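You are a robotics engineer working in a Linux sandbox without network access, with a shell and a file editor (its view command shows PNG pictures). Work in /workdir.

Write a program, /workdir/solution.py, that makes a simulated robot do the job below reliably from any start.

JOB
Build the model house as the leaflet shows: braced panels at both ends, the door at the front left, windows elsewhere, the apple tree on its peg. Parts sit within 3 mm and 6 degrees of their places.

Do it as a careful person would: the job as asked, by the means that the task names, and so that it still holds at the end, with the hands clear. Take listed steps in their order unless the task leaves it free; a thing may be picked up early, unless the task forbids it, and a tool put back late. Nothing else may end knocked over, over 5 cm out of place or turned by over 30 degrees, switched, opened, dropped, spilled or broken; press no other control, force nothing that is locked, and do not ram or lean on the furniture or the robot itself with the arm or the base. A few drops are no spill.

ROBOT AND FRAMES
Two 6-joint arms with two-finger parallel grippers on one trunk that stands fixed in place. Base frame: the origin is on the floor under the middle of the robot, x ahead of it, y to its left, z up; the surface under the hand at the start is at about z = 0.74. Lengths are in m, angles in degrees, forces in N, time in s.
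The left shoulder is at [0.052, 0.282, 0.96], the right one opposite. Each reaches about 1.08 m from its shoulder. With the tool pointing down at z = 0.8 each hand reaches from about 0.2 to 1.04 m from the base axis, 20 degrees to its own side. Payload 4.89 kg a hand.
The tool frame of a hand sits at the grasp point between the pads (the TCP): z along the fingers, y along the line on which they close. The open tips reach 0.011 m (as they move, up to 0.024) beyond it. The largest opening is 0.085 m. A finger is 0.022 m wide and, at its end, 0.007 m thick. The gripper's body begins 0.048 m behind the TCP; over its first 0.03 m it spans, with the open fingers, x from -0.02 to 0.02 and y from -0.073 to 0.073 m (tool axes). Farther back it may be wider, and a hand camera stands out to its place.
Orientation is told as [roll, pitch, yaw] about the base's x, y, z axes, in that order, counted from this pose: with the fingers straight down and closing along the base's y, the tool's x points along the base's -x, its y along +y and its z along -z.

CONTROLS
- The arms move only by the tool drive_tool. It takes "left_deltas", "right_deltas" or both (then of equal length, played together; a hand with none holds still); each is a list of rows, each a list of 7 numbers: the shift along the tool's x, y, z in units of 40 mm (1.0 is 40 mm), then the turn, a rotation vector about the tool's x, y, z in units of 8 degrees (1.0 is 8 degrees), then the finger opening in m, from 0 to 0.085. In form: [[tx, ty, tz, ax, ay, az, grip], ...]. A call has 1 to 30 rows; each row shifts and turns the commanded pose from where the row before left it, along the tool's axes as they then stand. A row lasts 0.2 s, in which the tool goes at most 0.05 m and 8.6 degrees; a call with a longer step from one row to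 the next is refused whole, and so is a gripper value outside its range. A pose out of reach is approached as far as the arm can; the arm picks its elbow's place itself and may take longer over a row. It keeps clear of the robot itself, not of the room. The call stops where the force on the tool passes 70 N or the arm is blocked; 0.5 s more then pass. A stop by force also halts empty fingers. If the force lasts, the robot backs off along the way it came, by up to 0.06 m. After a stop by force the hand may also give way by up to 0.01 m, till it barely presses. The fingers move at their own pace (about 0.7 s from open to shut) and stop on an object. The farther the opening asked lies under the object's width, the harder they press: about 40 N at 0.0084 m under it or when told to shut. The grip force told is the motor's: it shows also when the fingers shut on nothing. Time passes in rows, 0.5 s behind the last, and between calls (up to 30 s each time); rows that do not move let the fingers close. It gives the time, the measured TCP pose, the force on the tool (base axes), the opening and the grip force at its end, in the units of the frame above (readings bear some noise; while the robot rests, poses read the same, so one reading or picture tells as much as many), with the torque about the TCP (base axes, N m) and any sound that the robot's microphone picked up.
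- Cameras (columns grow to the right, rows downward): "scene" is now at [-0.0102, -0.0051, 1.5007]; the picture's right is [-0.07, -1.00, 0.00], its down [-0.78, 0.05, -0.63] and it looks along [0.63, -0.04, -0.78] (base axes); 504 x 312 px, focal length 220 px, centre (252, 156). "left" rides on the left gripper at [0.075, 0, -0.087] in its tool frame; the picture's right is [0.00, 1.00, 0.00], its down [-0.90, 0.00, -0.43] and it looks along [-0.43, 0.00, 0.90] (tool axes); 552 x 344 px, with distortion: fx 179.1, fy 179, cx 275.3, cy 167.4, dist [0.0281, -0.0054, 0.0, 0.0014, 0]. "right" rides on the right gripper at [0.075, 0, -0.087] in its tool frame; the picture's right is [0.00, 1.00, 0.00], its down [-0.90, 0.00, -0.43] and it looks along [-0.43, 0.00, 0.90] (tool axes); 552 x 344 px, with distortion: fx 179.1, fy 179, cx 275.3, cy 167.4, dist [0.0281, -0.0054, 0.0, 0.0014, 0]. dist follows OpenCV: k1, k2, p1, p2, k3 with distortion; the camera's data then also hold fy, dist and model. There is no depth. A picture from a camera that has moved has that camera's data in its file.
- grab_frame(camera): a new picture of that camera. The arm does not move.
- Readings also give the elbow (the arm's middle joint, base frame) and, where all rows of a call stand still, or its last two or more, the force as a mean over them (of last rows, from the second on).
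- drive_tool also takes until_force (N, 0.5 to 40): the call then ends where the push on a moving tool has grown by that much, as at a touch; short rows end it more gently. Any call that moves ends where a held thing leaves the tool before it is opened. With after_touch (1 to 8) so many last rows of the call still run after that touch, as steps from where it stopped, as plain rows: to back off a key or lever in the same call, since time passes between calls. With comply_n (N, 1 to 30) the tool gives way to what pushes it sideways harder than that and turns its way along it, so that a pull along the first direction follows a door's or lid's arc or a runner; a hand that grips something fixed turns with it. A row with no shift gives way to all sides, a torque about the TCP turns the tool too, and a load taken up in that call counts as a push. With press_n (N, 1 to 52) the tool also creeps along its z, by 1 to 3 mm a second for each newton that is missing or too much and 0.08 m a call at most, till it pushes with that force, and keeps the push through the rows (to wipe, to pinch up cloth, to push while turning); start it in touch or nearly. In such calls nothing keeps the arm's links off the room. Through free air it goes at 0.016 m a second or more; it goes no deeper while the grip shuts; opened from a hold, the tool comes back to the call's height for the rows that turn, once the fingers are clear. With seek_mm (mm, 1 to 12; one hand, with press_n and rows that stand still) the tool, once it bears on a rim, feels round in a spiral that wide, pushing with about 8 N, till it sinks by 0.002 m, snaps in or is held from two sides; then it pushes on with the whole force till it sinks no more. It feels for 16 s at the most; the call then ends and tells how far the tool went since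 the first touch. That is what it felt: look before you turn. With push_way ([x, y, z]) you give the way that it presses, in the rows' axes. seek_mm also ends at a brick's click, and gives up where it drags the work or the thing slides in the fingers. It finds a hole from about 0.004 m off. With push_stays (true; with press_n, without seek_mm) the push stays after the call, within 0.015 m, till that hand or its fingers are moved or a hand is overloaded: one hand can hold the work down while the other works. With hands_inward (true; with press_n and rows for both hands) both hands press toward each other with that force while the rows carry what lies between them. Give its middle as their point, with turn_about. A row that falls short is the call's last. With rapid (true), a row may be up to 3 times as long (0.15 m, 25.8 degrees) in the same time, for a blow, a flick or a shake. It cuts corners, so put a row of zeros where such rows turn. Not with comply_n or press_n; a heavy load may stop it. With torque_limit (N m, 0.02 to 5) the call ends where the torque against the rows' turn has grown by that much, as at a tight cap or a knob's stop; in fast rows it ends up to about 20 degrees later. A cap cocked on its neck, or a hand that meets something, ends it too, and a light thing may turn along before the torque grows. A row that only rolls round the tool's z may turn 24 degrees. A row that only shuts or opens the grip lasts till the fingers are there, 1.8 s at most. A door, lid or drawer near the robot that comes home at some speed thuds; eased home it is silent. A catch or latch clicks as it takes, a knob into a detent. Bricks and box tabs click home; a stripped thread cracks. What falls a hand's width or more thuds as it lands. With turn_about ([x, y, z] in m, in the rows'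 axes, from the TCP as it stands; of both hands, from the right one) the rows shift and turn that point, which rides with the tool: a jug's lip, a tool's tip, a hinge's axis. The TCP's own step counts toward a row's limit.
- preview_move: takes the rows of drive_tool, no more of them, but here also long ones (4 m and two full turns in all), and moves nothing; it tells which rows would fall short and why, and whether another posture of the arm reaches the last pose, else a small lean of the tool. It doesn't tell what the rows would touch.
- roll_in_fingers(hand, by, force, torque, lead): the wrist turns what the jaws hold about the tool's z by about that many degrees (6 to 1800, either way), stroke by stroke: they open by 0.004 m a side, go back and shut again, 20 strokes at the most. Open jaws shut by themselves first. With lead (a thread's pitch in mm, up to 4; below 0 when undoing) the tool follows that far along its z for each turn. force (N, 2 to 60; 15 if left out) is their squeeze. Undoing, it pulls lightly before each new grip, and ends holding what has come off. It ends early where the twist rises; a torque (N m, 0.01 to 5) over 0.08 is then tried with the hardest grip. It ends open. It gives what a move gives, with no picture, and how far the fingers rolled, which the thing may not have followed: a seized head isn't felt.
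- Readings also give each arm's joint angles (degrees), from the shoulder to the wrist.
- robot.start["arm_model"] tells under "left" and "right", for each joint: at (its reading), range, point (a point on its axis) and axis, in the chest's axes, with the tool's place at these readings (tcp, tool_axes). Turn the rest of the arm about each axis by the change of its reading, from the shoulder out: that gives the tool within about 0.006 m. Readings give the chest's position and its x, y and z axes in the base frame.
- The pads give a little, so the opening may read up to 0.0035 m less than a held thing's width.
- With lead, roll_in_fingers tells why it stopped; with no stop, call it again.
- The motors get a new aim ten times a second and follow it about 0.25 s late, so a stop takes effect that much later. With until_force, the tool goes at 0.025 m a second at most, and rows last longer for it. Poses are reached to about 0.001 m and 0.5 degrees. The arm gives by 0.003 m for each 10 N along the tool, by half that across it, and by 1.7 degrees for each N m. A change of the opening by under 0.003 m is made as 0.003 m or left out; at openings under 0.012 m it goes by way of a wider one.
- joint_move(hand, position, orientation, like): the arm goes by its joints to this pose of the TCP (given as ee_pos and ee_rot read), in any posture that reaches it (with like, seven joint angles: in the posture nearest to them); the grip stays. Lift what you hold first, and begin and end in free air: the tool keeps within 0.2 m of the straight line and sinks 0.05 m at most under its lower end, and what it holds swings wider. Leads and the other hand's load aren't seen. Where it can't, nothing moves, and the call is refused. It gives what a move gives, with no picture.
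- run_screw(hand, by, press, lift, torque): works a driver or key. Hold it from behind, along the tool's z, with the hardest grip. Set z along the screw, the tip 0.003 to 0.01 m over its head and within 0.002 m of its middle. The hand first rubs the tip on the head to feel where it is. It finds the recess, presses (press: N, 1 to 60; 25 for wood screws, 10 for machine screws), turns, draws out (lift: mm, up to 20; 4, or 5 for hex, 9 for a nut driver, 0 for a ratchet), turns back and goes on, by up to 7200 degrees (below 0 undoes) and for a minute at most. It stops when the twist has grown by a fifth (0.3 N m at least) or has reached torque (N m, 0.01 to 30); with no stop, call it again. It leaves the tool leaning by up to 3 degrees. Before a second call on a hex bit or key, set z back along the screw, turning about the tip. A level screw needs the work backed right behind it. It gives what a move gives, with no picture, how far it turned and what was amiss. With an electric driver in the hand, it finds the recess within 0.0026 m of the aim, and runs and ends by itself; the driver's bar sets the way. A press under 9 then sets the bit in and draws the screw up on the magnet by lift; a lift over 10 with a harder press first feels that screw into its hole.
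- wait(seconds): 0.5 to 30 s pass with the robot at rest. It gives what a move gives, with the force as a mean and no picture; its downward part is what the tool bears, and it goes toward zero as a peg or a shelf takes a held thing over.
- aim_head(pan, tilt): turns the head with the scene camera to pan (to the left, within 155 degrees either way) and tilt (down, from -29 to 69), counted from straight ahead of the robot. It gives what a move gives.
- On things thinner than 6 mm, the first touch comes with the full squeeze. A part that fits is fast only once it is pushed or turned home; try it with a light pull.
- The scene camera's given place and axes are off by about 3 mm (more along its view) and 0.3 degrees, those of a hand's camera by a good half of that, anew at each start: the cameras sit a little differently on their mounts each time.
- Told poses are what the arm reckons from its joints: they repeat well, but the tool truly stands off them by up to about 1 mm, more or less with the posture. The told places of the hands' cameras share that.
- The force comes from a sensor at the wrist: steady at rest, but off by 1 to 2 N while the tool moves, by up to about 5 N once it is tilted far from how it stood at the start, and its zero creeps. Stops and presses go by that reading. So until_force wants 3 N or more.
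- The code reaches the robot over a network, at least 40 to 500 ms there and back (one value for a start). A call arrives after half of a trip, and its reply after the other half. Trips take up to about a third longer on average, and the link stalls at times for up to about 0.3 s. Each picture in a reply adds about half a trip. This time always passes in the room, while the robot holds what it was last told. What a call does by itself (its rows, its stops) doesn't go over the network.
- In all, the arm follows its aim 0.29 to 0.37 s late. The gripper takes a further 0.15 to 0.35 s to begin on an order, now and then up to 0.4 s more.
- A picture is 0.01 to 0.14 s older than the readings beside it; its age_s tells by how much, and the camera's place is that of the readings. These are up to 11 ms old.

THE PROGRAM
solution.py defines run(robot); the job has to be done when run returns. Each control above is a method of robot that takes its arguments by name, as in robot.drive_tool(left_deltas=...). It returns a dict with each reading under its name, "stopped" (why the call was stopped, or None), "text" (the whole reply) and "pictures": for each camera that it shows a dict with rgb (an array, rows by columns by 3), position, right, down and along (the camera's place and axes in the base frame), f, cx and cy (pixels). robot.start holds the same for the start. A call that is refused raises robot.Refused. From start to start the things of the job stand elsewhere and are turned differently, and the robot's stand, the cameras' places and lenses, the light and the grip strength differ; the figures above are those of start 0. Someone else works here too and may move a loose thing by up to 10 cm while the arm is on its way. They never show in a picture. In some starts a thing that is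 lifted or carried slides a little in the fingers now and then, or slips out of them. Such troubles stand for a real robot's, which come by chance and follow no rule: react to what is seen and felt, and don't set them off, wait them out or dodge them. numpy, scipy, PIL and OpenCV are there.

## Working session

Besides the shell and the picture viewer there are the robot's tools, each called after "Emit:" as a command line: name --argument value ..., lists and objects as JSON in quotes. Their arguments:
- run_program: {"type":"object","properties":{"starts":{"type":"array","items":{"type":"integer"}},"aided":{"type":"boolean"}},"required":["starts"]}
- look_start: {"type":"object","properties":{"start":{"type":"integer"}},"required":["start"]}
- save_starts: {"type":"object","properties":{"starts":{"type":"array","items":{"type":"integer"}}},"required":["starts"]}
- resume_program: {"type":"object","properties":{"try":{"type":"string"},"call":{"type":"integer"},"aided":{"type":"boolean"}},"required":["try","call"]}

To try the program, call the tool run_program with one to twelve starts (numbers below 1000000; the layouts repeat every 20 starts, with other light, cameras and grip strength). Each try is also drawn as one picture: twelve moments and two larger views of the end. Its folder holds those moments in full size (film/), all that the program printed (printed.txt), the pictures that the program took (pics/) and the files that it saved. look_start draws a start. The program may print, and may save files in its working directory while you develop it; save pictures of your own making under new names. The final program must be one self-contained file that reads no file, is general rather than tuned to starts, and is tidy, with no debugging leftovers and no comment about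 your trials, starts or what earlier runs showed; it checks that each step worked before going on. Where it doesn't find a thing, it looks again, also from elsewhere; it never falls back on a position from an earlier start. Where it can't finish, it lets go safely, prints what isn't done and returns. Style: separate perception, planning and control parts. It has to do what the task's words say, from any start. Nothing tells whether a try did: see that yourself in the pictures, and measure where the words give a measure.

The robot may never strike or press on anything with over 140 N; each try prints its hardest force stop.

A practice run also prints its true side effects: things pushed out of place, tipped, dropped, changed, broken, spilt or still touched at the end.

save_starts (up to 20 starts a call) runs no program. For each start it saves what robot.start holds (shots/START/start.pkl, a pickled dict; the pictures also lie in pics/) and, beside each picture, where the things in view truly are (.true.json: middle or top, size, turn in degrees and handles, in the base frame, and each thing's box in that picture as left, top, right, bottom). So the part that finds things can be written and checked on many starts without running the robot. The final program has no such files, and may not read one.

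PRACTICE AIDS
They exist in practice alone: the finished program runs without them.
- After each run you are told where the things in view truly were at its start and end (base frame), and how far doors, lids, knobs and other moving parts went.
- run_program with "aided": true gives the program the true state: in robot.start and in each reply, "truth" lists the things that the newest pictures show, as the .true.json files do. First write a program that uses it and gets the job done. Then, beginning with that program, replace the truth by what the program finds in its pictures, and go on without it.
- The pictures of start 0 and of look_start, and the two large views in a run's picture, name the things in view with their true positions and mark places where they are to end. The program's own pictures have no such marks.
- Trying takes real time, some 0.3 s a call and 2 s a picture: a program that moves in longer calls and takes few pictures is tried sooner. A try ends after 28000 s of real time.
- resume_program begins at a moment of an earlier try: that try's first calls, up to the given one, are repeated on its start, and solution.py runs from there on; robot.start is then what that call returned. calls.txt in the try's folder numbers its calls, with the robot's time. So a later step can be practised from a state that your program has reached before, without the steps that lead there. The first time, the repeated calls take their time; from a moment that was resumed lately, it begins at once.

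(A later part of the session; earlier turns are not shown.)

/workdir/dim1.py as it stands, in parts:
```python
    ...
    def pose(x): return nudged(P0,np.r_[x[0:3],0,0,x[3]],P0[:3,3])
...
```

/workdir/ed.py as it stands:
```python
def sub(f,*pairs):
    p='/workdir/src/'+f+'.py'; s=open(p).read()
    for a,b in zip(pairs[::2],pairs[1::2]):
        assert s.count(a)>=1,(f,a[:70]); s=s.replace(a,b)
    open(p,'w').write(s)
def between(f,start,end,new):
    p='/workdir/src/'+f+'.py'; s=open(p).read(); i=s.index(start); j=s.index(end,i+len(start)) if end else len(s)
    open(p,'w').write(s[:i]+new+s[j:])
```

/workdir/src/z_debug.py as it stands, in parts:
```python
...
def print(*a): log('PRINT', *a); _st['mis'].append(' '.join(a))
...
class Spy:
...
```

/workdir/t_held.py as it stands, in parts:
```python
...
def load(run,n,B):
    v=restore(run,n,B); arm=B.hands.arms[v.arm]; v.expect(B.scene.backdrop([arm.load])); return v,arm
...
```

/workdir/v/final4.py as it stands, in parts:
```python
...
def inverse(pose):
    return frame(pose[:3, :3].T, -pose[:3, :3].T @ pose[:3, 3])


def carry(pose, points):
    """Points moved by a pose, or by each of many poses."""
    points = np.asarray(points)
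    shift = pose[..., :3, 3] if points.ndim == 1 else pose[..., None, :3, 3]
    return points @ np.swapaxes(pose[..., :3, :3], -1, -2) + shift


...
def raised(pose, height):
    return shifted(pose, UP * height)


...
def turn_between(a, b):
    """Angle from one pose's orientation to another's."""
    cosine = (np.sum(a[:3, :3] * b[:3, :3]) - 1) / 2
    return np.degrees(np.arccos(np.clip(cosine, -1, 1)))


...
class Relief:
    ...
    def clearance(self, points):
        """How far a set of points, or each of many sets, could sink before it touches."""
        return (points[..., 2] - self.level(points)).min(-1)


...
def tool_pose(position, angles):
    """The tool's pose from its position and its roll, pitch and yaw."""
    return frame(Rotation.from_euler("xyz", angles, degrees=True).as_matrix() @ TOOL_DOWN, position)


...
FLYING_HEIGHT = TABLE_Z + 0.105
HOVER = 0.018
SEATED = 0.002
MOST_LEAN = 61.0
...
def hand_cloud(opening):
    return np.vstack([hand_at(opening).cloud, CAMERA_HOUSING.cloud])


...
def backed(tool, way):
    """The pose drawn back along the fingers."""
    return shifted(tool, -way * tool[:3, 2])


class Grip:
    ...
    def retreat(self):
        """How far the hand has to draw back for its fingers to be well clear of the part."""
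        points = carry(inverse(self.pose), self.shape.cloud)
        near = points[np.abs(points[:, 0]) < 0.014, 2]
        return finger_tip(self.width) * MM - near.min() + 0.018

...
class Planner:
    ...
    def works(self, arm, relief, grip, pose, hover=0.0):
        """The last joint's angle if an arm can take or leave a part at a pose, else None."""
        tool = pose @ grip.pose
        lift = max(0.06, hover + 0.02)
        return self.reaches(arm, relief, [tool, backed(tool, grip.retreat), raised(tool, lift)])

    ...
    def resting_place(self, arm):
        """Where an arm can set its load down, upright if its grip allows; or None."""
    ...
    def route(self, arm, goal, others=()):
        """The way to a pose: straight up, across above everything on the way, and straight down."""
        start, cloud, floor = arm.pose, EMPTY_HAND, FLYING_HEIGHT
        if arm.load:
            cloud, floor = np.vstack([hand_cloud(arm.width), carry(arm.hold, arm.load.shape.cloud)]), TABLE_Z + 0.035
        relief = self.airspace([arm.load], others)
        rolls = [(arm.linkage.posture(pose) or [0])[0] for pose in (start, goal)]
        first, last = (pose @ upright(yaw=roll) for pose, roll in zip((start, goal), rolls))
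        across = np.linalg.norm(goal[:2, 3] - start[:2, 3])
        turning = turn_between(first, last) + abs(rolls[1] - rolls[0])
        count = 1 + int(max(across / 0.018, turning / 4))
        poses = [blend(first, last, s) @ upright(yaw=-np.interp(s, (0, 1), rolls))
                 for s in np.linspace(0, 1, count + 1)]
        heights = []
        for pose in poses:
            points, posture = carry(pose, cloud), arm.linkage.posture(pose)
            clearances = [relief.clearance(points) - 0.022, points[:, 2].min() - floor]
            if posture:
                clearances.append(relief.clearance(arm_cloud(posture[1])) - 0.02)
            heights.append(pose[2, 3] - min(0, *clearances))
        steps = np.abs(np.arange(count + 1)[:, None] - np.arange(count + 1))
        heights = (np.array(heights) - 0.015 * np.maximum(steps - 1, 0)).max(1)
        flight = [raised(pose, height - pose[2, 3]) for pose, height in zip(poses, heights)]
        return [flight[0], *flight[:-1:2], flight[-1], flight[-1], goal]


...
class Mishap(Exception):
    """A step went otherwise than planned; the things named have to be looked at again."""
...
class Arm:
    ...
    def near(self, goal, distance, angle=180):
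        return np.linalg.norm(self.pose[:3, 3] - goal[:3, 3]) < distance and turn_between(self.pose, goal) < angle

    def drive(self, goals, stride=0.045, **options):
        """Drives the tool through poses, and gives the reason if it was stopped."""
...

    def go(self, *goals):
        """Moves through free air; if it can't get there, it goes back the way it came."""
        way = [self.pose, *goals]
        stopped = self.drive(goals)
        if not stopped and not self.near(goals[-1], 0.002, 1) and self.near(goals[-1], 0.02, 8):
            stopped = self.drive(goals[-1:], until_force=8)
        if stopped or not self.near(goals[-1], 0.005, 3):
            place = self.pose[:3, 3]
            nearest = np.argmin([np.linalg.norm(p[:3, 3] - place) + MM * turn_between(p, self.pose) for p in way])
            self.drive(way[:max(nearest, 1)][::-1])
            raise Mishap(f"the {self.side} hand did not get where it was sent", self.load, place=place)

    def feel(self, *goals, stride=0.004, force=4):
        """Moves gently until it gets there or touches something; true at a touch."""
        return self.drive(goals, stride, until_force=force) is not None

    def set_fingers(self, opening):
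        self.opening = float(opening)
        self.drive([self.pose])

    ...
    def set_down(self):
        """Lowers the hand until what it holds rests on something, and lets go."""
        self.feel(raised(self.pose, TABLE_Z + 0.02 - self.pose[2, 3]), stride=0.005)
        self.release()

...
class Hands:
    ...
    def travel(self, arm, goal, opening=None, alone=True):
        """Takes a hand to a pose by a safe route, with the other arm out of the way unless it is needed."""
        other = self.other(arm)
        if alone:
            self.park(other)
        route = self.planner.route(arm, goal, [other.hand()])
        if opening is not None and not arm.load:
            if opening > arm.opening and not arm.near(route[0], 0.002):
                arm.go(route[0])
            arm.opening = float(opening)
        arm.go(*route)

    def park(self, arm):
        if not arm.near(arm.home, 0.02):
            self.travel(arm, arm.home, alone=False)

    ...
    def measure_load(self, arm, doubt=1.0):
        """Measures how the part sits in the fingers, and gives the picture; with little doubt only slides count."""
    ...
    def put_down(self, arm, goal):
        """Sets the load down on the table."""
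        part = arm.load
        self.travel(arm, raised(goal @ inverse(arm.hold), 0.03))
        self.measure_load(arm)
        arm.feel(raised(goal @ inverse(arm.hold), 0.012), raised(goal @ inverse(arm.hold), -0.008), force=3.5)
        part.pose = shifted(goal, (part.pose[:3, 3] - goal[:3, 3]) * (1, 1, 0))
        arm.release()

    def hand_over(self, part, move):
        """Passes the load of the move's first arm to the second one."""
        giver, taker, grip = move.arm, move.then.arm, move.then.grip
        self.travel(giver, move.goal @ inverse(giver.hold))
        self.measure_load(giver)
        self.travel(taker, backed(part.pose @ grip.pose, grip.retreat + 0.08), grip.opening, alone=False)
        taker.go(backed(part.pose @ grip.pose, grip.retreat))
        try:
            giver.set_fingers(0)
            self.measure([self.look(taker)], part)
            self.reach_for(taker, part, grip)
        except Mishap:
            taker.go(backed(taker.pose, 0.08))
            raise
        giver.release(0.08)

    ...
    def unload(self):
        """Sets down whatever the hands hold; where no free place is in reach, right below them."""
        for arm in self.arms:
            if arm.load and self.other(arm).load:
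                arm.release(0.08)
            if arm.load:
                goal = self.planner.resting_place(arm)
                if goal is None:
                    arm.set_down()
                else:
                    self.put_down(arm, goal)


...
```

Emit:
resume_program --try "026_start3019" --call 525

```text
start 3019: the program ran to its end; ended at 1275 s after 3 calls; force stops 1, the hardest at 180 N; side effects: mh chimney0 is still touched; picture: runs/029_start3019/film.png
truly, at the start (base frame, m): slate base middle [0.514, -0.034, 0.755], turned 161.0 degrees; grooved post middle [0.845, -0.03, 0.783], turned 21.0 degrees; grooved post middle [0.518, -0.221, 0.783], turned 6.0 degrees; grooved post middle [0.441, -0.247, 0.783], turned -149.0 degrees; grooved post middle [0.786, -0.453, 0.783], turned 130.0 degrees; grooved post middle [0.825, -0.178, 0.783], turned 69.0 degrees; grooved post middle [0.435, -0.351, 0.783], turned 111.0 degrees; braced panel middle [0.765, -0.35, 0.779], turned -90.0 degrees; braced panel middle [0.815, -0.26, 0.779], turned -90.0 degrees; window panel middle [0.815, -0.35, 0.779], turned -90.0 degrees; window panel middle [0.715, -0.35, 0.779], turned -90.0 degrees; window panel middle [0.765, -0.26, 0.779], turned -90.0 degrees; door panel middle [0.715, -0.26, 0.779], turned -90.0 degrees; loft floor middle [0.515, 0.236, 0.752], turned 29.0 degrees; gable middle [0.656, -0.426, 0.771], turned -81.0 degrees; gable middle [0.752, -0.535, 0.771], turned -65.0 degrees
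truly, at the end (base frame, m): slate base middle [0.514, -0.034, 0.755], turned 161.0 degrees; grooved post middle [0.615, -0.028, 0.801], turned -19.0 degrees; grooved post middle [0.591, -0.1, 0.801], turned -19.0 degrees; grooved post middle [0.519, -0.076, 0.801], turned -109.0 degrees; grooved post middle [0.471, 0.021, 0.801], turned 162.0 degrees; grooved post middle [0.543, -0.003, 0.801], turned 71.0 degrees; grooved post middle [0.447, -0.051, 0.801], turned 162.0 degrees; braced panel middle [0.458, -0.015, 0.803], turned -109.0 degrees; window panel middle [0.506, 0.009, 0.803], turned -18.0 degrees; window panel middle [0.483, -0.063, 0.803], turned -19.0 degrees; window panel middle [0.555, -0.087, 0.803], turned -18.0 degrees; loft floor middle [0.531, -0.039, 0.849], turned -18.0 degrees; thatched roof middle [0.53, -0.039, 0.889], turned 162.0 degrees; chimney middle [0.697, 0.052, 0.752], turned -19.0 degrees; chimney middle [0.604, -0.063, 0.948], turned -18.0 degrees; iris strip middle [0.53, -0.039, 0.94], turned 162.0 degrees
clock: 1274.1
left_ee_pos: [0.6958, 0.0379, 0.7896]
left_ee_rot: [0.0, -2.4, -108.0]
left_force: [-0.2, -1.2, 2.1]
left_moment: [0.23, 0.08, 0.04]
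left_width: 0.0
left_grasp_force: 23.6
left_joint angles: [19.8, 46.0, 0.0, 78.9, 125.0, 87.5, -88.3]
left_elbow: [0.345, 0.31, 1.2549]
right_ee_pos: [0.3295, -0.58, 1.1006]
right_ee_rot: [-0.1, 0.0, 0.2]
right_force: [-0.3, 0.3, 0.3]
right_moment: [0.0, -0.01, 0.0]
right_width: 0.0
right_grasp_force: 17.6
right_joint angles: [-55.9, -29.3, 0.0, 117.5, 88.2, 90.1, -56.1]
right_elbow: [-0.051, -0.2441, 1.3311]
left joints allow a turn about the tool's z of: [80.0, -260.0]
chest position: [-0.0, -0.0001, 0.9601]
chest axes: [[1.0, 0.0, 0.0002], [0.0, 1.0, 0.0], [-0.0002, 0.0, 1.0]]
head pan, tilt: [2.2, 51.2]
stops so far: 1, the hardest at 180 N
stopped in row 8 (left hand): the force on the tool passed its limit at 180 N (the readings are from after the stop); the commanded pose is now the measured one
stopped: stopped in row 8 (left hand): the force on the tool passed its limit at 180 N (the readings are from after the stop); the commanded pose is now the measured one
```

```bash
cd /workdir; sed -n 600,645p runs/026_start3019/calls.txt | tr '\n' ';'
```

```text
600 1467.5 s drive_tool;601 1470.6 s drive_tool;602 1470.9 s grab_frame;603 1476.2 s drive_tool;604 1476.5 s grab_frame;605 1482.6 s drive_tool;606 1482.8 s grab_frame;607 1487.7 s drive_tool;608 1488.0 s grab_frame;609 1498.5 s drive_tool;610 1505.3 s drive_tool;611 1505.5 s grab_frame;612 1510.8 s drive_tool;613 1511.0 s grab_frame;614 1515.1 s drive_tool;615 1515.3 s grab_frame;616 1516.8 s drive_tool;617 1519.3 s drive_tool;618 1521.5 s drive_tool;619 1526.5 s drive_tool;620 1527.6 s drive_tool;621 1527.8 s grab_frame;622 1530.6 s drive_tool;623 1532.9 s drive_tool;624 1534.4 s drive_tool;625 1535.7 s drive_tool;626 1535.9 s grab_frame;627 1542.5 s drive_tool;628 1549.5 s drive_tool;629 1552.5 s drive_tool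;630 1552.8 s grab_frame;631 1558.2 s drive_tool;632 1558.4 s grab_frame;633 1564.5 s drive_tool;634 1564.8 s grab_frame;635 1569.7 s drive_tool;636 1570.0 s grab_frame;637 1577.7 s drive_tool;
```

Emit:
resume_program --try "026_start3019" --call 527

```text
start 3019: the program ran to its end; ended at 1279 s after 3 calls; force stops 0; side effects: none; picture: runs/030_start3019/film.png
truly, at the start (base frame, m): slate base middle [0.514, -0.034, 0.755], turned 161.0 degrees; grooved post middle [0.845, -0.03, 0.783], turned 21.0 degrees; grooved post middle [0.518, -0.221, 0.783], turned 6.0 degrees; grooved post middle [0.441, -0.247, 0.783], turned -149.0 degrees; grooved post middle [0.786, -0.453, 0.783], turned 130.0 degrees; grooved post middle [0.825, -0.178, 0.783], turned 69.0 degrees; grooved post middle [0.435, -0.351, 0.783], turned 111.0 degrees; braced panel middle [0.765, -0.35, 0.779], turned -90.0 degrees; braced panel middle [0.815, -0.26, 0.779], turned -90.0 degrees; window panel middle [0.815, -0.35, 0.779], turned -90.0 degrees; window panel middle [0.715, -0.35, 0.779], turned -90.0 degrees; window panel middle [0.765, -0.26, 0.779], turned -90.0 degrees; door panel middle [0.715, -0.26, 0.779], turned -90.0 degrees; loft floor middle [0.515, 0.236, 0.752], turned 29.0 degrees; gable middle [0.656, -0.426, 0.771], turned -81.0 degrees; gable middle [0.752, -0.535, 0.771], turned -65.0 degrees
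truly, at the end (base frame, m): slate base middle [0.514, -0.034, 0.755], turned 161.0 degrees; grooved post middle [0.615, -0.028, 0.801], turned -19.0 degrees; grooved post middle [0.591, -0.1, 0.801], turned -19.0 degrees; grooved post middle [0.519, -0.076, 0.801], turned -109.0 degrees; grooved post middle [0.471, 0.021, 0.801], turned 162.0 degrees; grooved post middle [0.543, -0.003, 0.801], turned 71.0 degrees; grooved post middle [0.447, -0.051, 0.801], turned 162.0 degrees; braced panel middle [0.458, -0.015, 0.803], turned -109.0 degrees; window panel middle [0.506, 0.009, 0.803], turned -18.0 degrees; window panel middle [0.483, -0.063, 0.803], turned -19.0 degrees; window panel middle [0.555, -0.087, 0.803], turned -18.0 degrees; door panel middle [0.579, -0.016, 0.803], turned -19.0 degrees; loft floor middle [0.531, -0.039, 0.849], turned -18.0 degrees; thatched roof middle [0.53, -0.039, 0.889], turned 162.0 degrees; chimney middle [0.685, 0.057, 0.752], turned -1.0 degrees; chimney middle [0.604, -0.063, 0.948], turned -18.0 degrees
clock: 1277.8
left_ee_pos: [0.6966, 0.0379, 0.8689]
left_ee_rot: [0.0, -2.2, -107.7]
left_force: [0.3, -1.1, 0.2]
left_moment: [0.16, 0.03, 0.01]
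left_width: 0.0
left_grasp_force: 27.2
left_joint angles: [19.8, 40.5, 0.0, 75.7, 116.3, 87.8, -87.9]
left_elbow: [0.317, 0.32, 1.2829]
right_ee_pos: [0.3298, -0.5799, 1.1006]
right_ee_rot: [-0.1, 0.0, 0.2]
right_force: [-0.4, 0.5, -0.1]
right_moment: [-0.03, -0.07, 0.0]
right_width: 0.0
right_grasp_force: 17.6
right_joint angles: [-55.9, -29.3, 0.0, 117.5, 88.2, 90.1, -56.1]
right_elbow: [-0.051, -0.2441, 1.3311]
left joints allow a turn about the tool's z of: [80.0, -260.0]
chest position: [0.0001, -0.0001, 0.9601]
chest axes: [[1.0, 0.0, -0.0001], [0.0, 1.0, 0.0], [0.0001, 0.0, 1.0]]
head pan, tilt: [2.2, 51.2]
stopped: None
```

```bash
cd /workdir; cp v/final4.py solution.py; cat src/c3_scene.py; cat build.py; cat src/z_debug.py; cat mkres.py; cat ed.py
```

```text
def mismatch(kind, pose, other):
    """Distance and angle between two poses of a part, allowing for the turns in which it looks the same."""
    if kind is TREE:
        angle = tilt_of(inverse(other) @ pose)
    else:
        angle = min(turn_between(pose, twin) for twin in twins(kind, other))
    return np.linalg.norm(carry(pose, kind.shape.middle) - carry(other, kind.shape.middle)), angle


def lie_alike(shape, pose, other):
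    """Whether a shape takes up about the same room in two poses."""
    return shape.gap(carry(inverse(other) @ pose, shape.corners)).max() < 0.005


def twins(kind, pose):
    return np.array([pose @ upright(yaw=360 * i / kind.folds) for i in range(kind.folds)])


class Scene:
    """What is known of the things on the table. A thing's pose is None while it is missing."""

    def __init__(self):
        self.rng = np.random.default_rng(0)
        self.table = None
        self.leaflet, self.base, self.rack = (Thing(k.shape, None, k) for k in (LEAFLET, BASE, RACK))
        self.parts = [Thing(seat.kind.shape, None, seat.kind) for seat in SEATS]
        self.seated = {}
        self.racked = dict(enumerate(p for p in self.parts if p.kind in PANELS))
        self.cornered, self.last_seen = set(), {}

    def things(self, without=()):
        everything = [self.leaflet, self.base, self.rack] + self.parts
        return [t for t in everything if t.pose is not None and t not in without]

    def backdrop(self, without=()):
        return [self.table] + self.things(without)

    def relief(self, without=(), more=()):
        return Relief(self.things(without) + list(more), TABLE_Z)

    def riders(self, thing):
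        """The parts that go along when the base or the rack is moved."""
        return list({self.base: self.seated, self.rack: self.racked}.get(thing, {}).values())

    def move(self, thing, pose):
        for rider in self.riders(thing):
            if rider.pose is not None:
                rider.pose = pose @ inverse(thing.pose) @ rider.pose
        thing.pose = pose

    def free(self, part):
        """Takes a part off the lists of seats and slots."""
        self.seated = {seat: p for seat, p in self.seated.items() if p is not part}
        self.racked = {slot: p for slot, p in self.racked.items() if p is not part}

    def forget(self, thing):
        """Counts a thing as missing, with all that it carries."""
        self.last_seen[thing] = thing.pose
        self.free(thing)
        for gone in [thing, *self.riders(thing)]:
            gone.pose = None

    def carrier(self, part):
        """The base or the rack, as a list, if it carries the part."""
        return [thing for thing in (self.base, self.rack) if part in self.riders(thing)]

    def with_load(self, part):
        """A part and all seated parts that it holds up."""
        seats = [seat for seat, p in self.seated.items() if p is part]
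        for seat in SEATS:
            if seat in self.seated and any(holder in seats for holder in seat.on):
                seats.append(seat)
        return [part] + [self.seated[seat] for seat in seats[1:]]

    def missing(self):
        return [thing for thing in [self.base, self.rack] + self.parts if thing.pose is None]

    def loose(self):
        return [p for p in self.parts if p.pose is not None and p not in self.seated.values()]

    def strays(self):
        """The parts that lie on, lean against or are hemmed in by other things, the highest first."""
        parts = [p for p in self.loose()
                 if p in self.cornered or (not self.carrier(p) and resting(p.shape, p.pose) is None)]
        return sorted(parts, key=lambda p: -p.middle()[2])

    def stands(self, part):
        """Whether a part stands upright on the table, in the rack or in its seat."""
        return bool(self.carrier(part)) or (tilt_of(part.pose) < 1 and abs(part.pose[2, 3] - TABLE_Z) < MM)

    def covered(self):
        """The seated parts that the loft floor or the roof holds in place and shades."""
        lid = max((SEATS.index(seat) for seat in self.seated if seat.kind in (LOFT, ROOF)), default=0)
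        return [self.seated[seat] for seat in SEATS[:lid] if seat in self.seated]

    def open_seats(self, kind):
        return [s for s in SEATS if s.kind is kind and s not in self.seated and all(h in self.seated for h in s.on)]

    def target(self, seat):
        """Where a seat's part belongs, going by the parts that are to hold it."""
        pose = self.base.pose @ seat.pose
        holders = [(self.base.pose @ s.pose, self.seated[s]) for s in seat.on if s in self.seated]
        if not holders:
            return pose
        meant = np.array([carry(place, UP * part.shape.high[2]) for place, part in holders])
        found = np.array([carry(part.pose, UP * part.shape.high[2]) for _, part in holders])
        if len(holders) == 1:
            yaw = wrap(yaw_of(holders[0][1].pose) - yaw_of(holders[0][0]), 180)
        else:
            a, b = ((p - p.mean(0)) @ (1, 1j, 0) for p in (meant, found))
            yaw = np.angle(np.sum(b * a.conj()), deg=True)
        return nudged(pose, np.array([*(found - meant).mean(0)[:2], 0, 0, 0, yaw]), meant.mean(0))

    def follow(self, thing, views):
        """Measures a thing anew near its known pose; false if the pictures don't show it there."""
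        for view in views:
            view.expect(self.backdrop([thing]))
        shape, pose = thing.shape, thing.pose
        yaw = float(thing.kind is not TREE)
        if self.carrier(thing):
            spread = [0.8 * MM, 0.8 * MM, 0, 0, 0, 1.5 * yaw]
        elif thing in (self.base, self.rack):
            spread = np.array([0.6 * MM, 0.6 * MM, 0, 0, 0, 0.3]) * len(views)
        elif resting(shape, pose) is not None:
            spread = [3 * MM, 3 * MM, 0, 0, 0, 5 if tilt_of(pose) > 5 else 5 * yaw]
            angles = (0, -30, 30) if thing.kind.folds == 4 and self.stands(thing) else (0,)
            starts = np.array([nudged(pose, np.array([0, 0, 0, 0, 0, a]), thing.middle()) for a in angles])
            poses = climb(shape, starts, lambda p: judge(shape, p, views, patches=300)[0], spread, self.rng)[0]
            poses = [refine(shape, p, views, spread) for p in [pose, *poses]]
            pose = max(poses, key=lambda p: quality(shape, p, views))
        else:
            spread = [1.5 * MM] * 3 + [2] * 3
        pose = refine(shape, pose, views, spread)
        if not self.shown(shape, pose, views):
            return False
        self.move(thing, pose)
        return all(self.sits(thing, seat, 4.5 * MM) for seat, part in self.seated.items() if part is thing)

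    def sits(self, part, seat, tolerance=2.7 * MM):
        distance, angle = mismatch(part.kind, part.pose, self.base.pose @ seat.pose)
        return distance < tolerance and angle < 5

    def offset(self, part):
        """How far a seated part lies off its place."""
        seat = next(seat for seat, p in self.seated.items() if p is part)
        return (part.pose - self.base.pose @ seat.pose)[:3, 3]

    @staticmethod
    def shown(shape, pose, views):
        """Whether colours and edges agree with a pose, or too little of it is in sight to tell."""
        evidence, sight = judge(shape, pose, views, new=False, patches=1500)
        edges = edge_share(shape, pose, views)
        return sight < 0.12 or (edges > 0.45 and evidence > sight * min(0.1, 0.7 - edges))

    @staticmethod
    def lost(part, view):
        """Whether a picture leaves doubt that a part is still in the fingers."""
        evidence, sight = judge(part.shape, part.pose, [view], new=False, patches=600)
        return evidence < 0.5 * sight

    def doubted(self, views):
        """The things whose colours the pictures don't show at their places."""
        for view in views:
            view.expect(self.backdrop())
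        verdicts = [(t, *judge(t.shape, t.pose, views, new=False, patches=600))
                    for t in self.things([self.leaflet, *self.covered()])]
        return [thing for thing, evidence, sight in verdicts if sight > 0.4 and evidence < 0.05 * sight]

    def with_riders(self, thing):
        """One shape for the base or the rack with all that it carries."""
        if thing is self.rack:
            load = [(BRACED.shape, SLOTS[slot]) for slot in self.racked]
        else:
            load = [(seat.kind.shape, seat.pose) for seat in self.seated if thing is self.base]
        solids = [Solid(carry(pose, s.points) / MM, s.material) for shape, pose in load for s in shape.solids]
        return Shape(thing.shape.solids + solids) if solids else thing.shape

    def berths(self, kind):
        """Poses that a dropped part is apt to fall into: its open seats and the empty slots of the rack."""
        poses = [self.target(seat) for seat in self.open_seats(kind)] if self.base.pose is not None else []
        if kind in PANELS and self.rack.pose is not None:
            poses += [self.rack.pose @ slot @ frame(turn(X, lean), MM * UP)
                      for index, slot in enumerate(SLOTS) if index not in self.racked for lean in (-13, 0, 13)]
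        return poses

    def locate(self, thing, views, fallen):
        """Searches the pictures for a missing thing; a fallen one need not stand upright."""
        for view in views:
            view.expect(self.backdrop([thing]))
        shape = self.with_riders(thing)
        poses = [find_standing(thing.kind, shape, views, self.table, self.rng)]
        hints = [self.last_seen[thing]] if thing in self.last_seen else []
        if thing not in self.parts:
            poses += [refine(shape, hint, views, [0.002, 0.002, 0, 0, 0, 1]) for hint in hints]
        elif fallen:
            poses += [refine(shape, hint, views, [0.002] * 3 + [3] * 3) for hint in hints + self.berths(thing.kind)]
            poses.append(find_fallen(shape, views, self.table, self.relief([thing]), self.rng))
        poses = [p for p in poses if p is not None and carry(p, shape.corners)[:, 2].min() > TABLE_Z - 0.005]
        if not poses:
            return False
        pose = max(poses, key=lambda p: quality(shape, p, views))
        evidence, sight = judge(shape, pose, views, patches=1500)
        if evidence < 0.2 + 0.1 * sight or edge_share(shape, pose, views) < 0.36:
            return False
        thing.pose = pose
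        if thing is self.rack:
            for slot, panel in self.racked.items():
                panel.pose = pose @ SLOTS[slot]
        if thing is self.base:
            for seat, part in self.seated.items():
                part.pose = pose @ seat.pose
        return True

    def search(self, views, fallen=True):
        """Looks for all missing things, the large ones first, and gives those that were found."""
        order = [self.leaflet, self.base, self.rack] + sorted(self.parts, key=lambda p: -p.shape.radius)
        found = [thing for thing in order
                 if thing.pose is None and not self.carrier(thing) and self.locate(thing, views, fallen)]
        for part in self.parts:
            if part in found:
                self.settle(part)
        return found

    def review(self, views, suspects=()):
        """Brings the scene up to date with some pictures, and gives the things that had to be searched for.

        What is missing comes first, since it may hide other things; suspects are measured in any case.
        """
        if not views:
            return []
        found = self.search(views)
        for thing in (self.base, self.rack):
            if thing.pose is not None and not self.follow(thing, views) and (
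                    thing in suspects or thing in self.doubted(views)):
                self.forget(thing)
                found += self.search(views)
        doubted, missing = self.doubted(views), self.missing()
        for part in self.parts[::-1]:
            if part.pose is not None and part not in found and part in [*suspects, *doubted]:
                if not self.follow(part, views):
                    self.forget(part)
                    doubted = self.doubted(views)
        return found + (self.search(views) if self.missing() != missing else [])

    def settle(self, part):
        """Works out from a part's pose whether it rests on the table or sits in its seat."""
        level = resting(part.shape, part.pose)
        part.pose = part.pose if level is None else level
        for seat in self.open_seats(part.kind) if self.base.pose is not None else ():
            if self.sits(part, seat):
                part.pose = upright(*part.pose[:2, 3], TABLE_Z + seat.pose[2, 3], yaw_of(part.pose))
                self.seated[seat] = part

    def sort_panels(self, views):
        """Tells by their printed faces which panel stands in which slot of the rack."""
        panels, poses = list(self.racked.values()), [self.rack.pose @ SLOTS[slot] for slot in self.racked]
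        for view in views:
            view.expect(self.backdrop())
        merits = np.array([judge(p.shape, np.array(poses), views, new=False, patches=1500)[0] for p in panels])
        chosen = linear_sum_assignment(merits.T, maximize=True)[1]
        self.racked = {slot: panels[i] for slot, i in zip(self.racked, chosen)}
        for panel, pose in zip(self.racked.values(), poses):
            panel.pose = pose
        for panel in panels:
            self.follow(panel, views)
import glob,sys
F=sorted(glob.glob('/workdir/src/[a-y]*.py'),key=lambda f:(f.split('/')[-1][0],f.split('/')[-1][1]!='_',f))
if 'final' not in sys.argv: F+=['/workdir/src/z_debug.py']+[a for a in sys.argv[1:]]
s=''.join(open(f).read() for f in F); compile(s,'solution.py','exec'); open('/workdir/solution.py','w').write(s); print(len(s.split('\n')),'lines')


# ---- development hooks (never part of the final program) ----
import json, time, traceback, pickle, os
np.set_printoptions(precision=2, suppress=True, linewidth=200)
_log = open('log.txt', 'w'); _st = dict(n=0, clock=0, truth=None, force={}, b=None, t0=time.time(), calls=0, mis=[])
def log(*a):
    _log.write('%6.1f ' % _st['clock'] + ' '.join(map(str, a)) + '\n'); _log.flush()
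def print(*a): log('PRINT', *a); _st['mis'].append(' '.join(a))
def pp(p): return 'None' if p is None else '(%.1f %.1f %.1f y%.1f t%.1f)' % (*(p[:3, 3] * 1000), yaw_of(p), tilt_of(p))
def dd(a, b):
    d = inverse(a) @ b; return 'd[%.1f %.1f %.1f|%.1f %.1f %.1f]' % (*(d[:3, 3] * 1000), *turn_vector(d[:3, :3]))
def true_near(th):
    if not _st['truth'] or th.pose is None: return ''
    c = th.middle(); T = [t for t in _st['truth'] if {'ridge': 'iris'}.get(th.kind.name.split()[0], th.kind.name.split()[0]) in t['name']]
    if not T: return ''
    t = min(T, key=lambda t: np.linalg.norm(c - t['centre']))
    return 'TRUE %s y%.0f t%s' % (np.round((np.array(t['centre']) - c) * 1000, 1), wrap(t.get('yaw', 0) - yaw_of(th.pose), 360 / th.kind.folds), t.get('tilt'))
def hook(cls, name):
    def deco(f):
        orig = getattr(cls, name) if not isinstance(cls, dict) else cls[name]
        def w(*a, **k): return f(orig, *a, **k)
        if isinstance(cls, dict): cls[name] = w
        else: setattr(cls, name, staticmethod(w) if isinstance(cls.__dict__[name], staticmethod) else w)
    return deco
def snap():
    B = _st['b']; s = B.scene
    every = [s.leaflet, s.base, s.rack] + s.parts
    return dict(poses=[t.pose for t in every], table=None if s.table is None else (s.table.pose, s.table.shape.high),
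                seated={SEATS.index(k): s.parts.index(v) for k, v in s.seated.items()}, racked={k: s.parts.index(v) for k, v in s.racked.items()},
                arms=[(a.pose, a.width, a.mount, a.hold, s.parts.index(a.load) if a.load else None) for a in B.hands.arms], truth=_st['truth'], call=_st.get('calls'),
                mishaps=[(str(m), [every.index(t) for t in m.things], m.place) for m in B.mishaps])
class Spy:
    def __init__(s, r): s._r = r; s.start = r.start; s.Refused = r.Refused; _st['truth'] = r.start.get('truth')
    def __getattr__(s, n):
        f = getattr(s._r, n)
        def w(**k):
            r = f(**k); _st['clock'] = r.get('clock', _st['clock']); _st['truth'] = r.get('truth', _st['truth']); _st['reply'] = r; _st['calls'] += 1
            _st['force'].update({a: (r[a + '_force'], r[a + '_moment']) for a in ('left', 'right') if a + '_force' in r})
            if n == 'grab_frame':
                p = r['pictures'][k['camera']]; _st['n'] += 1
                cv2.imwrite('p%03d.png' % _st['n'], np.asarray(p['rgb'], np.uint8)[:, :, ::-1])
                pickle.dump(dict({a: b for a, b in p.items() if a != 'rgb'}, side=k['camera'], state=snap()), open('p%03d.pkl' % _st['n'], 'wb'))
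            elif r.get('stopped') and 'changed by as much' not in r['stopped'] or 'press_n' in k or r.get('sound') or 'short' in r.get('text', ''):
                log('   CALL', _st['calls'], [a for a in k if 'deltas' not in a], (r.get('stopped') or '')[:110], r.get('sound') or '', [l[:200] for l in r['text'].split('\n') if 'short' in l][:1] or '')
            return r
        return w
@hook(Builder, '__init__')
def _(o, self, robot): _st['b'] = self; o(self, robot if isinstance(robot, Spy) else Spy(robot))
@hook(Scene, 'locate')
def _(o, self, th, views, *a, **k):
    t = time.time(); r = o(self, th, views, *a, **k)
    log('locate', th.kind.name, r, 'p%d' % _st['n'], *((pp(th.pose), np.array(judge(th.shape, th.pose, views, patches=1500)), 'e%.2f' % edge_share(th.shape, th.pose, views), true_near(th)) if r else ()), '%.0fs' % (time.time() - t)); return r
@hook(Scene, 'follow')
def _(o, self, th, views, *a, **k):
    b = th.pose; r = o(self, th, views, *a, **k)
    log('  follow', th.kind.name, r, 'p%d' % _st['n'], dd(b, th.pose), np.array(judge(th.shape, th.pose, views, new=False, patches=1500)), 'e%.2f' % edge_share(th.shape, th.pose, views), true_near(th)); return r
@hook(globals(), 'find_mount')
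def _(o, s, p, views):
    r = o(s, p, views); log('mount', len(views), dd(np.eye(4), r[0]), pp(r[1])); return r
@hook(Hands, 'measure_load')
def _(o, self, arm, *a):
    b = arm.load.pose; r = o(self, arm, *a); R = arm.pose[:3, :3].T; p = arm.load.pose; d = R @ (p[:3, 3] - b[:3, 3]) * 1000
    log('  SLID' if np.linalg.norm(d) > 2.5 else '  held', 'p%d' % _st['n'], d, R @ turn_vector(p[:3, :3] @ b[:3, :3].T), 'w%.4f' % arm.width, np.array(judge(arm.load.shape, p, [r], new=False, patches=1500)), 'e%.2f' % edge_share(arm.load.shape, p, [r]), true_near(arm.load)); return r
@hook(Hands, 'lower')
def _(o, arm, goal, *a, **k):
    r = o(arm, goal, *a, **k); log('  lower', dd(goal, arm.load.pose), 'F', *_st['force'].get(arm.side)); return r
@hook(Builder, 'attempt')
def _(o, self, skill, part, move, **k):
    def leg(m, pose): return '%s g%s w%.0f lean %.0f>%.0f' % (m.arm.side, np.round(m.grip.pose[:3, 3] * 1000), m.grip.width * 1000, lean_of(pose @ m.grip.pose), lean_of(m.goal @ m.grip.pose))
    log('DO', skill.__name__, SEATS.index(k['seat']) if k else pp((move.then or move).goal), part.kind.name, leg(move, part.pose), leg(move.then, move.goal) if move.then else '', 'p%d' % _st['n'], 'real %.0f' % (time.time() - _st['t0'])); return o(self, skill, part, move, **k)
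@hook(Builder, 'inspect')
def _(o, self):
    o(self); s = self.scene
    log('ROOF', *('%s:%s' % (v.kind.name[:2], np.round(s.offset(v) @ s.base.pose[:3, :2] * 1000, 1)) for v in s.seated.values() if v not in s.covered()))
@hook(Builder, 'sign_off')
def _(o, self):
    s = self.scene
    log('FINAL', *('%s:%.1f/%.0f' % (k.kind.name[:2], *np.multiply(mismatch(k.kind, v.pose, s.base.pose @ k.pose), (1000, 1))) for k, v in s.seated.items())); o(self)
@hook(globals(), 'run')
def _(o, robot):
    import builtins
    try: o(robot)
    except Exception as e:
        log(''.join('%s:%d ' % (f.name, f.lineno) for f in traceback.extract_tb(e.__traceback__) if f.name not in 'w_'), repr(e)[:300]); builtins.print('EXC', repr(e)[:200])
    builtins.print(len(_st['mis']) - 1, 'mishaps;', _st['mis'][-1:], 'seated', len(_st['b'].scene.seated), 'real %.0f' % (time.time() - _st['t0']))
"""python mkres.py RUN PIC [code file]: dev build that goes on from picture PIC of a run; prints the call number"""
import sys,glob,pickle,base64,os
d=glob.glob(f'/workdir/runs/{sys.argv[1]}*')[0]; st=pickle.load(open(f'{d}/p{int(sys.argv[2]):03d}.pkl','rb'))['state']
s0=pickle.load(open('/workdir/shots/%d/start.pkl'%(int(d.split('start')[1].split('_')[0])%20),'rb')); s0={k:v for k,v in s0.items() if k!='pictures'}
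open('/workdir/v/res.py','w').write(f'''
import base64
_S0,_S=pickle.loads(base64.b64decode({base64.b64encode(pickle.dumps((s0,st)))!r}))
@hook(Builder,'__init__')
def _(o,B,robot):
    robot=Spy(robot); robot.start=_S0; _st['b']=B; o(B,robot._r if 0 else robot); s=B.scene; _st['calls']=_S['call']; _st['res']=True
    for t,q in zip([s.leaflet,s.base,s.rack]+s.parts,_S['poses']): t.pose=q
    s.table=Thing(Shape([box(*(2000*_S['table'][1][:2]),(-30,0),TABLE)]),_S['table'][0])
    s.seated={{SEATS[k]:s.parts[j] for k,j in _S['seated'].items()}}; s.racked={{k:s.parts[j] for k,j in _S['racked'].items()}}
    for a,(pose,w,m,h,l) in zip(B.hands.arms,_S['arms']): a.pose,a.width,a.mount,a.opening=pose,w,m,min(w,.085); assert l is None
    B.chores=[]; every=[s.leaflet,s.base,s.rack]+s.parts; B.mishaps=[Mishap(t,*[every[i] for i in I],place=p) for t,I,p in _S.get('mishaps',[])]
''')
os.system('python /workdir/build.py /workdir/v/res.py '+' '.join(sys.argv[3:])); print(os.path.basename(d),'call',st['call'])
def sub(f,*pairs):
    p='/workdir/src/'+f+'.py'; s=open(p).read()
    for a,b in zip(pairs[::2],pairs[1::2]):
        assert s.count(a)>=1,(f,a[:70]); s=s.replace(a,b)
    open(p,'w').write(s)
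def between(f,start,end,new):
    p='/workdir/src/'+f+'.py'; s=open(p).read(); i=s.index(start); j=s.index(end,i+len(start)) if end else len(s)
    open(p,'w').write(s[:i]+new+s[j:])
```

```bash
cd /workdir; cp runs/030_start3019/solution.py solution.py; cat solution.py
```

```text
def run(robot):
    print(robot.start["text"])
    print("stopped:", robot.start.get("stopped"))
    robot.grab_frame(camera="scene")
    robot.grab_frame(camera="left")
    robot.grab_frame(camera="right")
```

Emit:
resume_program --try "026_start3019" --call 528

```text
start 3019: the program ran to its end; ended at 1280 s after 3 calls; force stops 1, the hardest at 180 N; side effects: none; picture: runs/031_start3019/film.png
truly, at the start (base frame, m): slate base middle [0.514, -0.034, 0.755], turned 161.0 degrees; grooved post middle [0.845, -0.03, 0.783], turned 21.0 degrees; grooved post middle [0.518, -0.221, 0.783], turned 6.0 degrees; grooved post middle [0.441, -0.247, 0.783], turned -149.0 degrees; grooved post middle [0.786, -0.453, 0.783], turned 130.0 degrees; grooved post middle [0.825, -0.178, 0.783], turned 69.0 degrees; grooved post middle [0.435, -0.351, 0.783], turned 111.0 degrees; braced panel middle [0.765, -0.35, 0.779], turned -90.0 degrees; braced panel middle [0.815, -0.26, 0.779], turned -90.0 degrees; window panel middle [0.815, -0.35, 0.779], turned -90.0 degrees; window panel middle [0.715, -0.35, 0.779], turned -90.0 degrees; window panel middle [0.765, -0.26, 0.779], turned -90.0 degrees; door panel middle [0.715, -0.26, 0.779], turned -90.0 degrees; loft floor middle [0.515, 0.236, 0.752], turned 29.0 degrees; gable middle [0.656, -0.426, 0.771], turned -81.0 degrees; gable middle [0.752, -0.535, 0.771], turned -65.0 degrees
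truly, at the end (base frame, m): slate base middle [0.514, -0.034, 0.755], turned 161.0 degrees; grooved post middle [0.615, -0.028, 0.801], turned -19.0 degrees; grooved post middle [0.591, -0.1, 0.801], turned -19.0 degrees; grooved post middle [0.519, -0.076, 0.801], turned -109.0 degrees; grooved post middle [0.471, 0.021, 0.801], turned 162.0 degrees; grooved post middle [0.543, -0.003, 0.801], turned 71.0 degrees; grooved post middle [0.447, -0.051, 0.801], turned 162.0 degrees; braced panel middle [0.458, -0.015, 0.803], turned -109.0 degrees; window panel middle [0.506, 0.009, 0.803], turned -18.0 degrees; window panel middle [0.483, -0.063, 0.803], turned -19.0 degrees; window panel middle [0.555, -0.087, 0.803], turned -18.0 degrees; loft floor middle [0.531, -0.039, 0.849], turned -18.0 degrees; thatched roof middle [0.53, -0.039, 0.889], turned 162.0 degrees; chimney middle [0.697, 0.052, 0.752], turned -19.0 degrees; chimney middle [0.604, -0.063, 0.948], turned -18.0 degrees; iris strip middle [0.53, -0.039, 0.94], turned 162.0 degrees
clock: 1279.0
left_ee_pos: [0.6957, 0.0387, 0.7895]
left_ee_rot: [0.1, -2.5, -107.9]
left_force: [0.2, -1.5, 1.3]
left_moment: [0.2, 0.07, 0.03]
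left_width: 0.0
left_grasp_force: 23.6
left_joint angles: [19.7, 45.9, 0.0, 79.2, 125.2, 87.5, -88.2]
left_elbow: [0.345, 0.311, 1.2559]
right_ee_pos: [0.3297, -0.58, 1.1006]
right_ee_rot: [-0.1, 0.0, 0.2]
right_force: [-0.3, 0.1, -0.1]
right_moment: [0.03, -0.03, -0.02]
right_width: 0.0
right_grasp_force: 17.6
right_joint angles: [-55.9, -29.3, 0.0, 117.5, 88.2, 90.1, -56.1]
right_elbow: [-0.051, -0.2441, 1.3301]
left joints allow a turn about the tool's z of: [80.0, -260.0]
chest position: [0.0001, -0.0001, 0.9601]
chest axes: [[1.0, 0.0, 0.0], [0.0, 1.0, 0.0], [0.0, 0.0, 1.0]]
head pan, tilt: [2.2, 51.2]
stops so far: 1, the hardest at 180 N
stopped: None
```

```bash
cd /workdir; cp v/final4.py solution.py
```

```text
(no output)
```

```bash
cd /workdir; python - <<'E'
from ed import *
between('e_control','    def go(self, *goals):','    def feel(self','''    def go(self, *goals, gently=False):
        """Moves through what should be free air; if it can't get there, it feels its way back."""
        way = [self.pose, *goals]
        stopped = self.creep(*goals) if gently else self.drive(goals)
        if not stopped and not self.near(goals[-1], 0.002, 1) and self.near(goals[-1], 0.02, 8):
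            stopped = self.creep(goals[-1])
        if stopped or not self.near(goals[-1], 0.005, 3):
            place = self.pose[:3, 3]
            nearest = np.argmin([np.linalg.norm(p[:3, 3] - place) + MM * turn_between(p, self.pose) for p in way])
            self.creep(*reversed(way[1:nearest] or way[:1]))
            raise Mishap(f"the {self.side} hand did not get where it was sent", self.load, place=place)

    def creep(self, *goals):
        """Moves slowly where no touch is expected; true if there is one."""
        return self.feel(*goals, stride=0.005, force=8)

''')
sub('f_job','''        arm.go(*route)

    def park''','''        arm.go(*route)
        if route[-1][2, 3] > goal[2, 3] + MM:
            arm.go(goal, gently=True)

    def park''',
'''        self.travel(arm, raised(goal @ inverse(arm.hold), 0.03))
        self.measure_load(arm)
        arm.feel(raised(goal @ inverse(arm.hold), 0.012), raised(goal @ inverse(arm.hold), -0.008), force=3.5)
''','''        self.travel(arm, raised(goal @ inverse(arm.hold), CARRYING_GAP))
        self.measure_load(arm)
        tool = goal @ inverse(arm.hold)
        if not arm.creep(raised(tool, 0.03)):
            arm.feel(raised(tool, 0.012), raised(tool, -0.008), force=3.5)
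''',
'''        taker.go(backed(part.pose @ grip.pose, grip.retreat))
''','''        taker.go(backed(part.pose @ grip.pose, grip.retreat), gently=True)
''',
'''            if arm.load:
                goal = self.planner.resting_place(arm)
                if goal is None:
                    arm.set_down()
                else:
                    self.put_down(arm, goal)
''','''            try:
                if arm.load and (goal := self.planner.resting_place(arm)) is not None:
                    self.put_down(arm, goal)
            finally:
                if arm.load:
                    arm.set_down()
''',
'where no free place is in reach, right below them','where no free place can be reached, right below them')
sub('d2_planning','''HOVER = 0.018
''','''CARRYING_GAP = 0.06
HOVER = 0.018
''',
'lift = max(0.06, hover + 0.02)','lift = max(CARRYING_GAP, hover + 0.02)',
'''        """The way to a pose: straight up, across above everything on the way, and straight down."""
        start, cloud, floor = arm.pose, EMPTY_HAND, FLYING_HEIGHT
        if arm.load:
            cloud, floor = np.vstack([hand_cloud(arm.width), carry(arm.hold, arm.load.shape.cloud)]), TABLE_Z + 0.035
''','''        """The way to the air above a pose: straight up, then across above everything; a load gets more room."""
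        start, cloud, floor, room = arm.pose, EMPTY_HAND, FLYING_HEIGHT, 0.022
        if arm.load:
            cloud = np.vstack([hand_cloud(arm.width), carry(arm.hold, arm.load.shape.cloud)])
            floor, room = TABLE_Z + CARRYING_GAP, 0.032
''',
'relief.clearance(points) - 0.022, points','relief.clearance(points) - room, points',
'return [flight[0], *flight[:-1:2], flight[-1], flight[-1], goal]','return [flight[0], *flight[:-1:2], flight[-1]]')
E
python build.py; cat t_sim.py | head -70; cat chk.py; cat t_end.py
```

```text
2390 lines
"""offline: a part lies at random near the part-built house; plays the planner with perfect moves"""
from dev import *
import multiprocessing as mp
def setup(layout):
    B=Builder(FakeRobot(layout[1])); restore(layout[0],layout[2],B); B.chores=[]; return B
def build_to(B,k):
    sc=B.scene
    for seat in SEATS[:k]:
        if seat in sc.seated: continue
        p=next(p for p in sc.loose() if p.kind is seat.kind); sc.free(p); p.pose=sc.base.pose@seat.pose; sc.seated[seat]=p
    p=next(p for p in sc.loose() if p.kind is SEATS[k].kind); sc.free(p); return p
def play(B,part,k,steps=14):
    sc=B.scene; out=[]
    def attempt(skill,p,move,**d):
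        n=skill.__name__; last=move.then or move
        if n=='drag': B.planner.failures[p,'dragged']+=1; p.pose=move.goal; out.append('drag'); return
        sc.free(p); sc.cornered.discard(p); p.pose=last.goal
        if n=='install': sc.seated[d['seat']]=p
        out.append(('' if p is part else p.kind.name[:4].upper()+':')+('inst' if n=='install' else ('hand' if move.then else 'stand' if tilt_of(p.pose)<1 else 'lay')))
    B.attempt=attempt; B.centre_roof=lambda:False
    for _ in range(steps):
        if all(s in sc.seated for s in SEATS[:k+1]): return out
        try: B.advance()
        except Stuck: return out+['STUCK']
    return out+['LONG']
LAY=[('010_start2', 2, 31), ('010_start3', 3, 31), ('019_start19', 19, 32), ('019_start31', 31, 31), ('020_start20', 20, 33), ('020_start21', 21, 34), ('020_start24', 24, 34)]
def case(a):
    seed,k=a; rng=np.random.default_rng(seed); B=setup(LAY[seed%len(LAY)]); sc=B.scene; part=build_to(B,k); rel=sc.relief([part]).widened(0.002)
    while True:
        rest=part.shape.rests[rng.integers(1,len(part.shape.rests))]; r=rng.uniform(.08,.24); a=rng.uniform(0,6.28); c=sc.base.middle()
        pose=upright(c[0]+r*np.cos(a),c[1]+r*np.sin(a),TABLE_Z,rng.uniform(0,360))@rest; pts=carry(pose,part.shape.cloud)
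        if rel.level(pts).max()<TABLE_Z+MM and within(sc.table,pts).min()>0.01: break
    part.pose=pose; t=time.time(); out=play(B,part,k)
    return '%3d %-12s at %s up %s: %s  %.0fs'%(seed,part.kind.name,np.round(pose[:2,3],2),np.round(pose[2,:3],1),' '.join(out),time.time()-t)
if __name__=='__main__':
    ks=[int(x) for x in sys.argv[1].split(',')]; n=int(sys.argv[2])
    with mp.Pool(2) as P:
        for l in P.imap(case,[(s+100*k,k) for k in ks for s in range(n)]): print(l,flush=True)
"""python chk.py < pasted 'truly, at the end' lines : offsets of the listed parts from their places"""
import sys,re,numpy as np
SE={'grooved post':[(x,y,801,90) for x in(-76,0,76) for y in(-38,38)],'braced panel':[(-76,0,803,180,90),(76,0,803,180,90)],
'window panel':[(-38,38,803,180),(38,38,803,180),(38,-38,803,180)],'door panel':[(-38,-38,803,180)],'loft floor':[(0,0,849,180)],'gable':[(-76,0,874,180),(76,0,874,180)],
'thatched roof':[(0,0,889,180)],'iris strip':[(0,0,940,180)],'chimney':[(-78,0,948,90),(78,0,948,90)],'apple tree':[(128,-52,794,1e-9)]}
for line in sys.stdin:
    T=[(n.strip(),np.array([x,y,z],float)*1000,float(a)) for n,x,y,z,a in re.findall(r'([a-z ]+) middle \[([-\d.]+), ([-\d.]+), ([-\d.]+)\], turned ([-\d.]+)',line)]
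    if not T: continue
    _,b,ya=T[0]; best=None
    for d in np.linspace(-.5,.5,11):
        c,s=np.cos(np.radians(ya+d)),np.sin(np.radians(ya+d)); R=np.array([[c,-s],[s,c]]); o=b[:2]-17.5*R[:,0]; out=[]
        for n,p,a in T[1:]:
            if n not in SE: continue
            q=np.r_[(p[:2]-o)@R,p[2]]; e=min(SE[n],key=lambda e:np.linalg.norm(q-e[:3]))
            out.append((np.linalg.norm(q-e[:3]),abs((a-ya-(e[4] if len(e)>4 else 0)+e[3]/2)%e[3]-e[3]/2),n))
        k=sum(x[0]**2 for x in out)
        if best is None or k<best[0]: best=(k,out)
    w=max(best[1]); print(line[:12].split(':')[0],len(best[1]),'parts; worst %.1f mm (%s), worst turn %.0f deg'%(w[0],w[2],max(x[1] for x in best[1])))
exec(open('/workdir/dev.py').read())
def measure(run,bx,by,yaw):
    P=sorted(glob.glob(f'/workdir/runs/{run}/pics/*.png'),key=lambda f:int(f.split('/')[-1].split('_')[0]))[-4:]
    views=[V(p[len('/workdir/runs/'):-4]) for p in P]
    base=upright(bx,by,TABLE_Z,yaw)@upright(-0.0175)
    table=Thing(Shape([box(3000,3000,(-30,0),TABLE)]),upright(.6,0,TABLE_Z))
    parts=[Thing(s.kind.shape,base@s.pose,s.kind) for s in SEATS]; B=Thing(BASE.shape,base,BASE)
    for v in views: v.expect([table])
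    whole=Shape(BASE.shape.solids+[Solid(carry(SEATS[15].pose,s.points)/MM,s.material) for s in ROOF.shape.solids])
    for v in views: v.expect([table]+[p for p in parts if p.kind is not ROOF])
    mount,base=find_mount(whole,base,views)
    for v in views: v.pose=v.told@mount
    out=[]
    for i in (16,17,18,19):
        for v in views: v.expect([table,B]+[p for p in parts if p is not parts[i]])
        goal=base@SEATS[i].pose; best=None
        for dz in (0,.006,.012):
            p=refine(parts[i].shape,raised(goal,dz),views,[.002,.002,.004,1,1,0 if i==19 else 2]); q=quality(parts[i].shape,p,views)
            if best is None or q>best[0]: best=(q,p)
        p=best[1]; out.append('%s %s tilt %.1f'%(parts[i].kind.name[:5],np.round((carry(p,parts[i].shape.middle)-carry(goal,parts[i].shape.middle))*1000,1),tilt_of(p)))
    print(run,*out,sep=' | ')
if __name__=='__main__':
    for a in sys.argv[1:]:
        r,*n=a.split(','); measure(r,*map(float,n))
```

```bash
cd /workdir; python - <<'E'
import pickle,base64
s0=pickle.load(open('shots/19/start.pkl','rb')); s0={k:v for k,v in s0.items() if k!='pictures'}
open('v/retreat.py','w').write(f'''
import base64, builtins
def run(robot):
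    now = robot.start; spy = Spy(robot); spy.start = dict(pickle.loads(base64.b64decode({base64.b64encode(pickle.dumps(s0))!r})), **now)
    arm = Arm(spy, "left"); arm.opening = 0.0
    pick = tool_pose((0.6958, 0.0379, 0.770), (0, -2.4, -108))
    arm.go(raised(arm.pose, 0.03))
    arm.go(raised(pick, 0.06))
    try:
        arm.go(pick, gently=True)
    except Mishap as m:
        builtins.print("Mishap:", m, "at", m.place)
    builtins.print(arm.pose[:3, 3].round(4).tolist(), arm.width, _st["force"]["left"])
    builtins.print("touch", arm.creep(pick), arm.pose[:3, 3].round(4).tolist(), arm.width, _st["force"]["left"])
    arm.set_fingers(0.04); arm.go(raised(arm.pose, 0.06))
''')
E
python build.py v/retreat.py
```

```text
2405 lines
```

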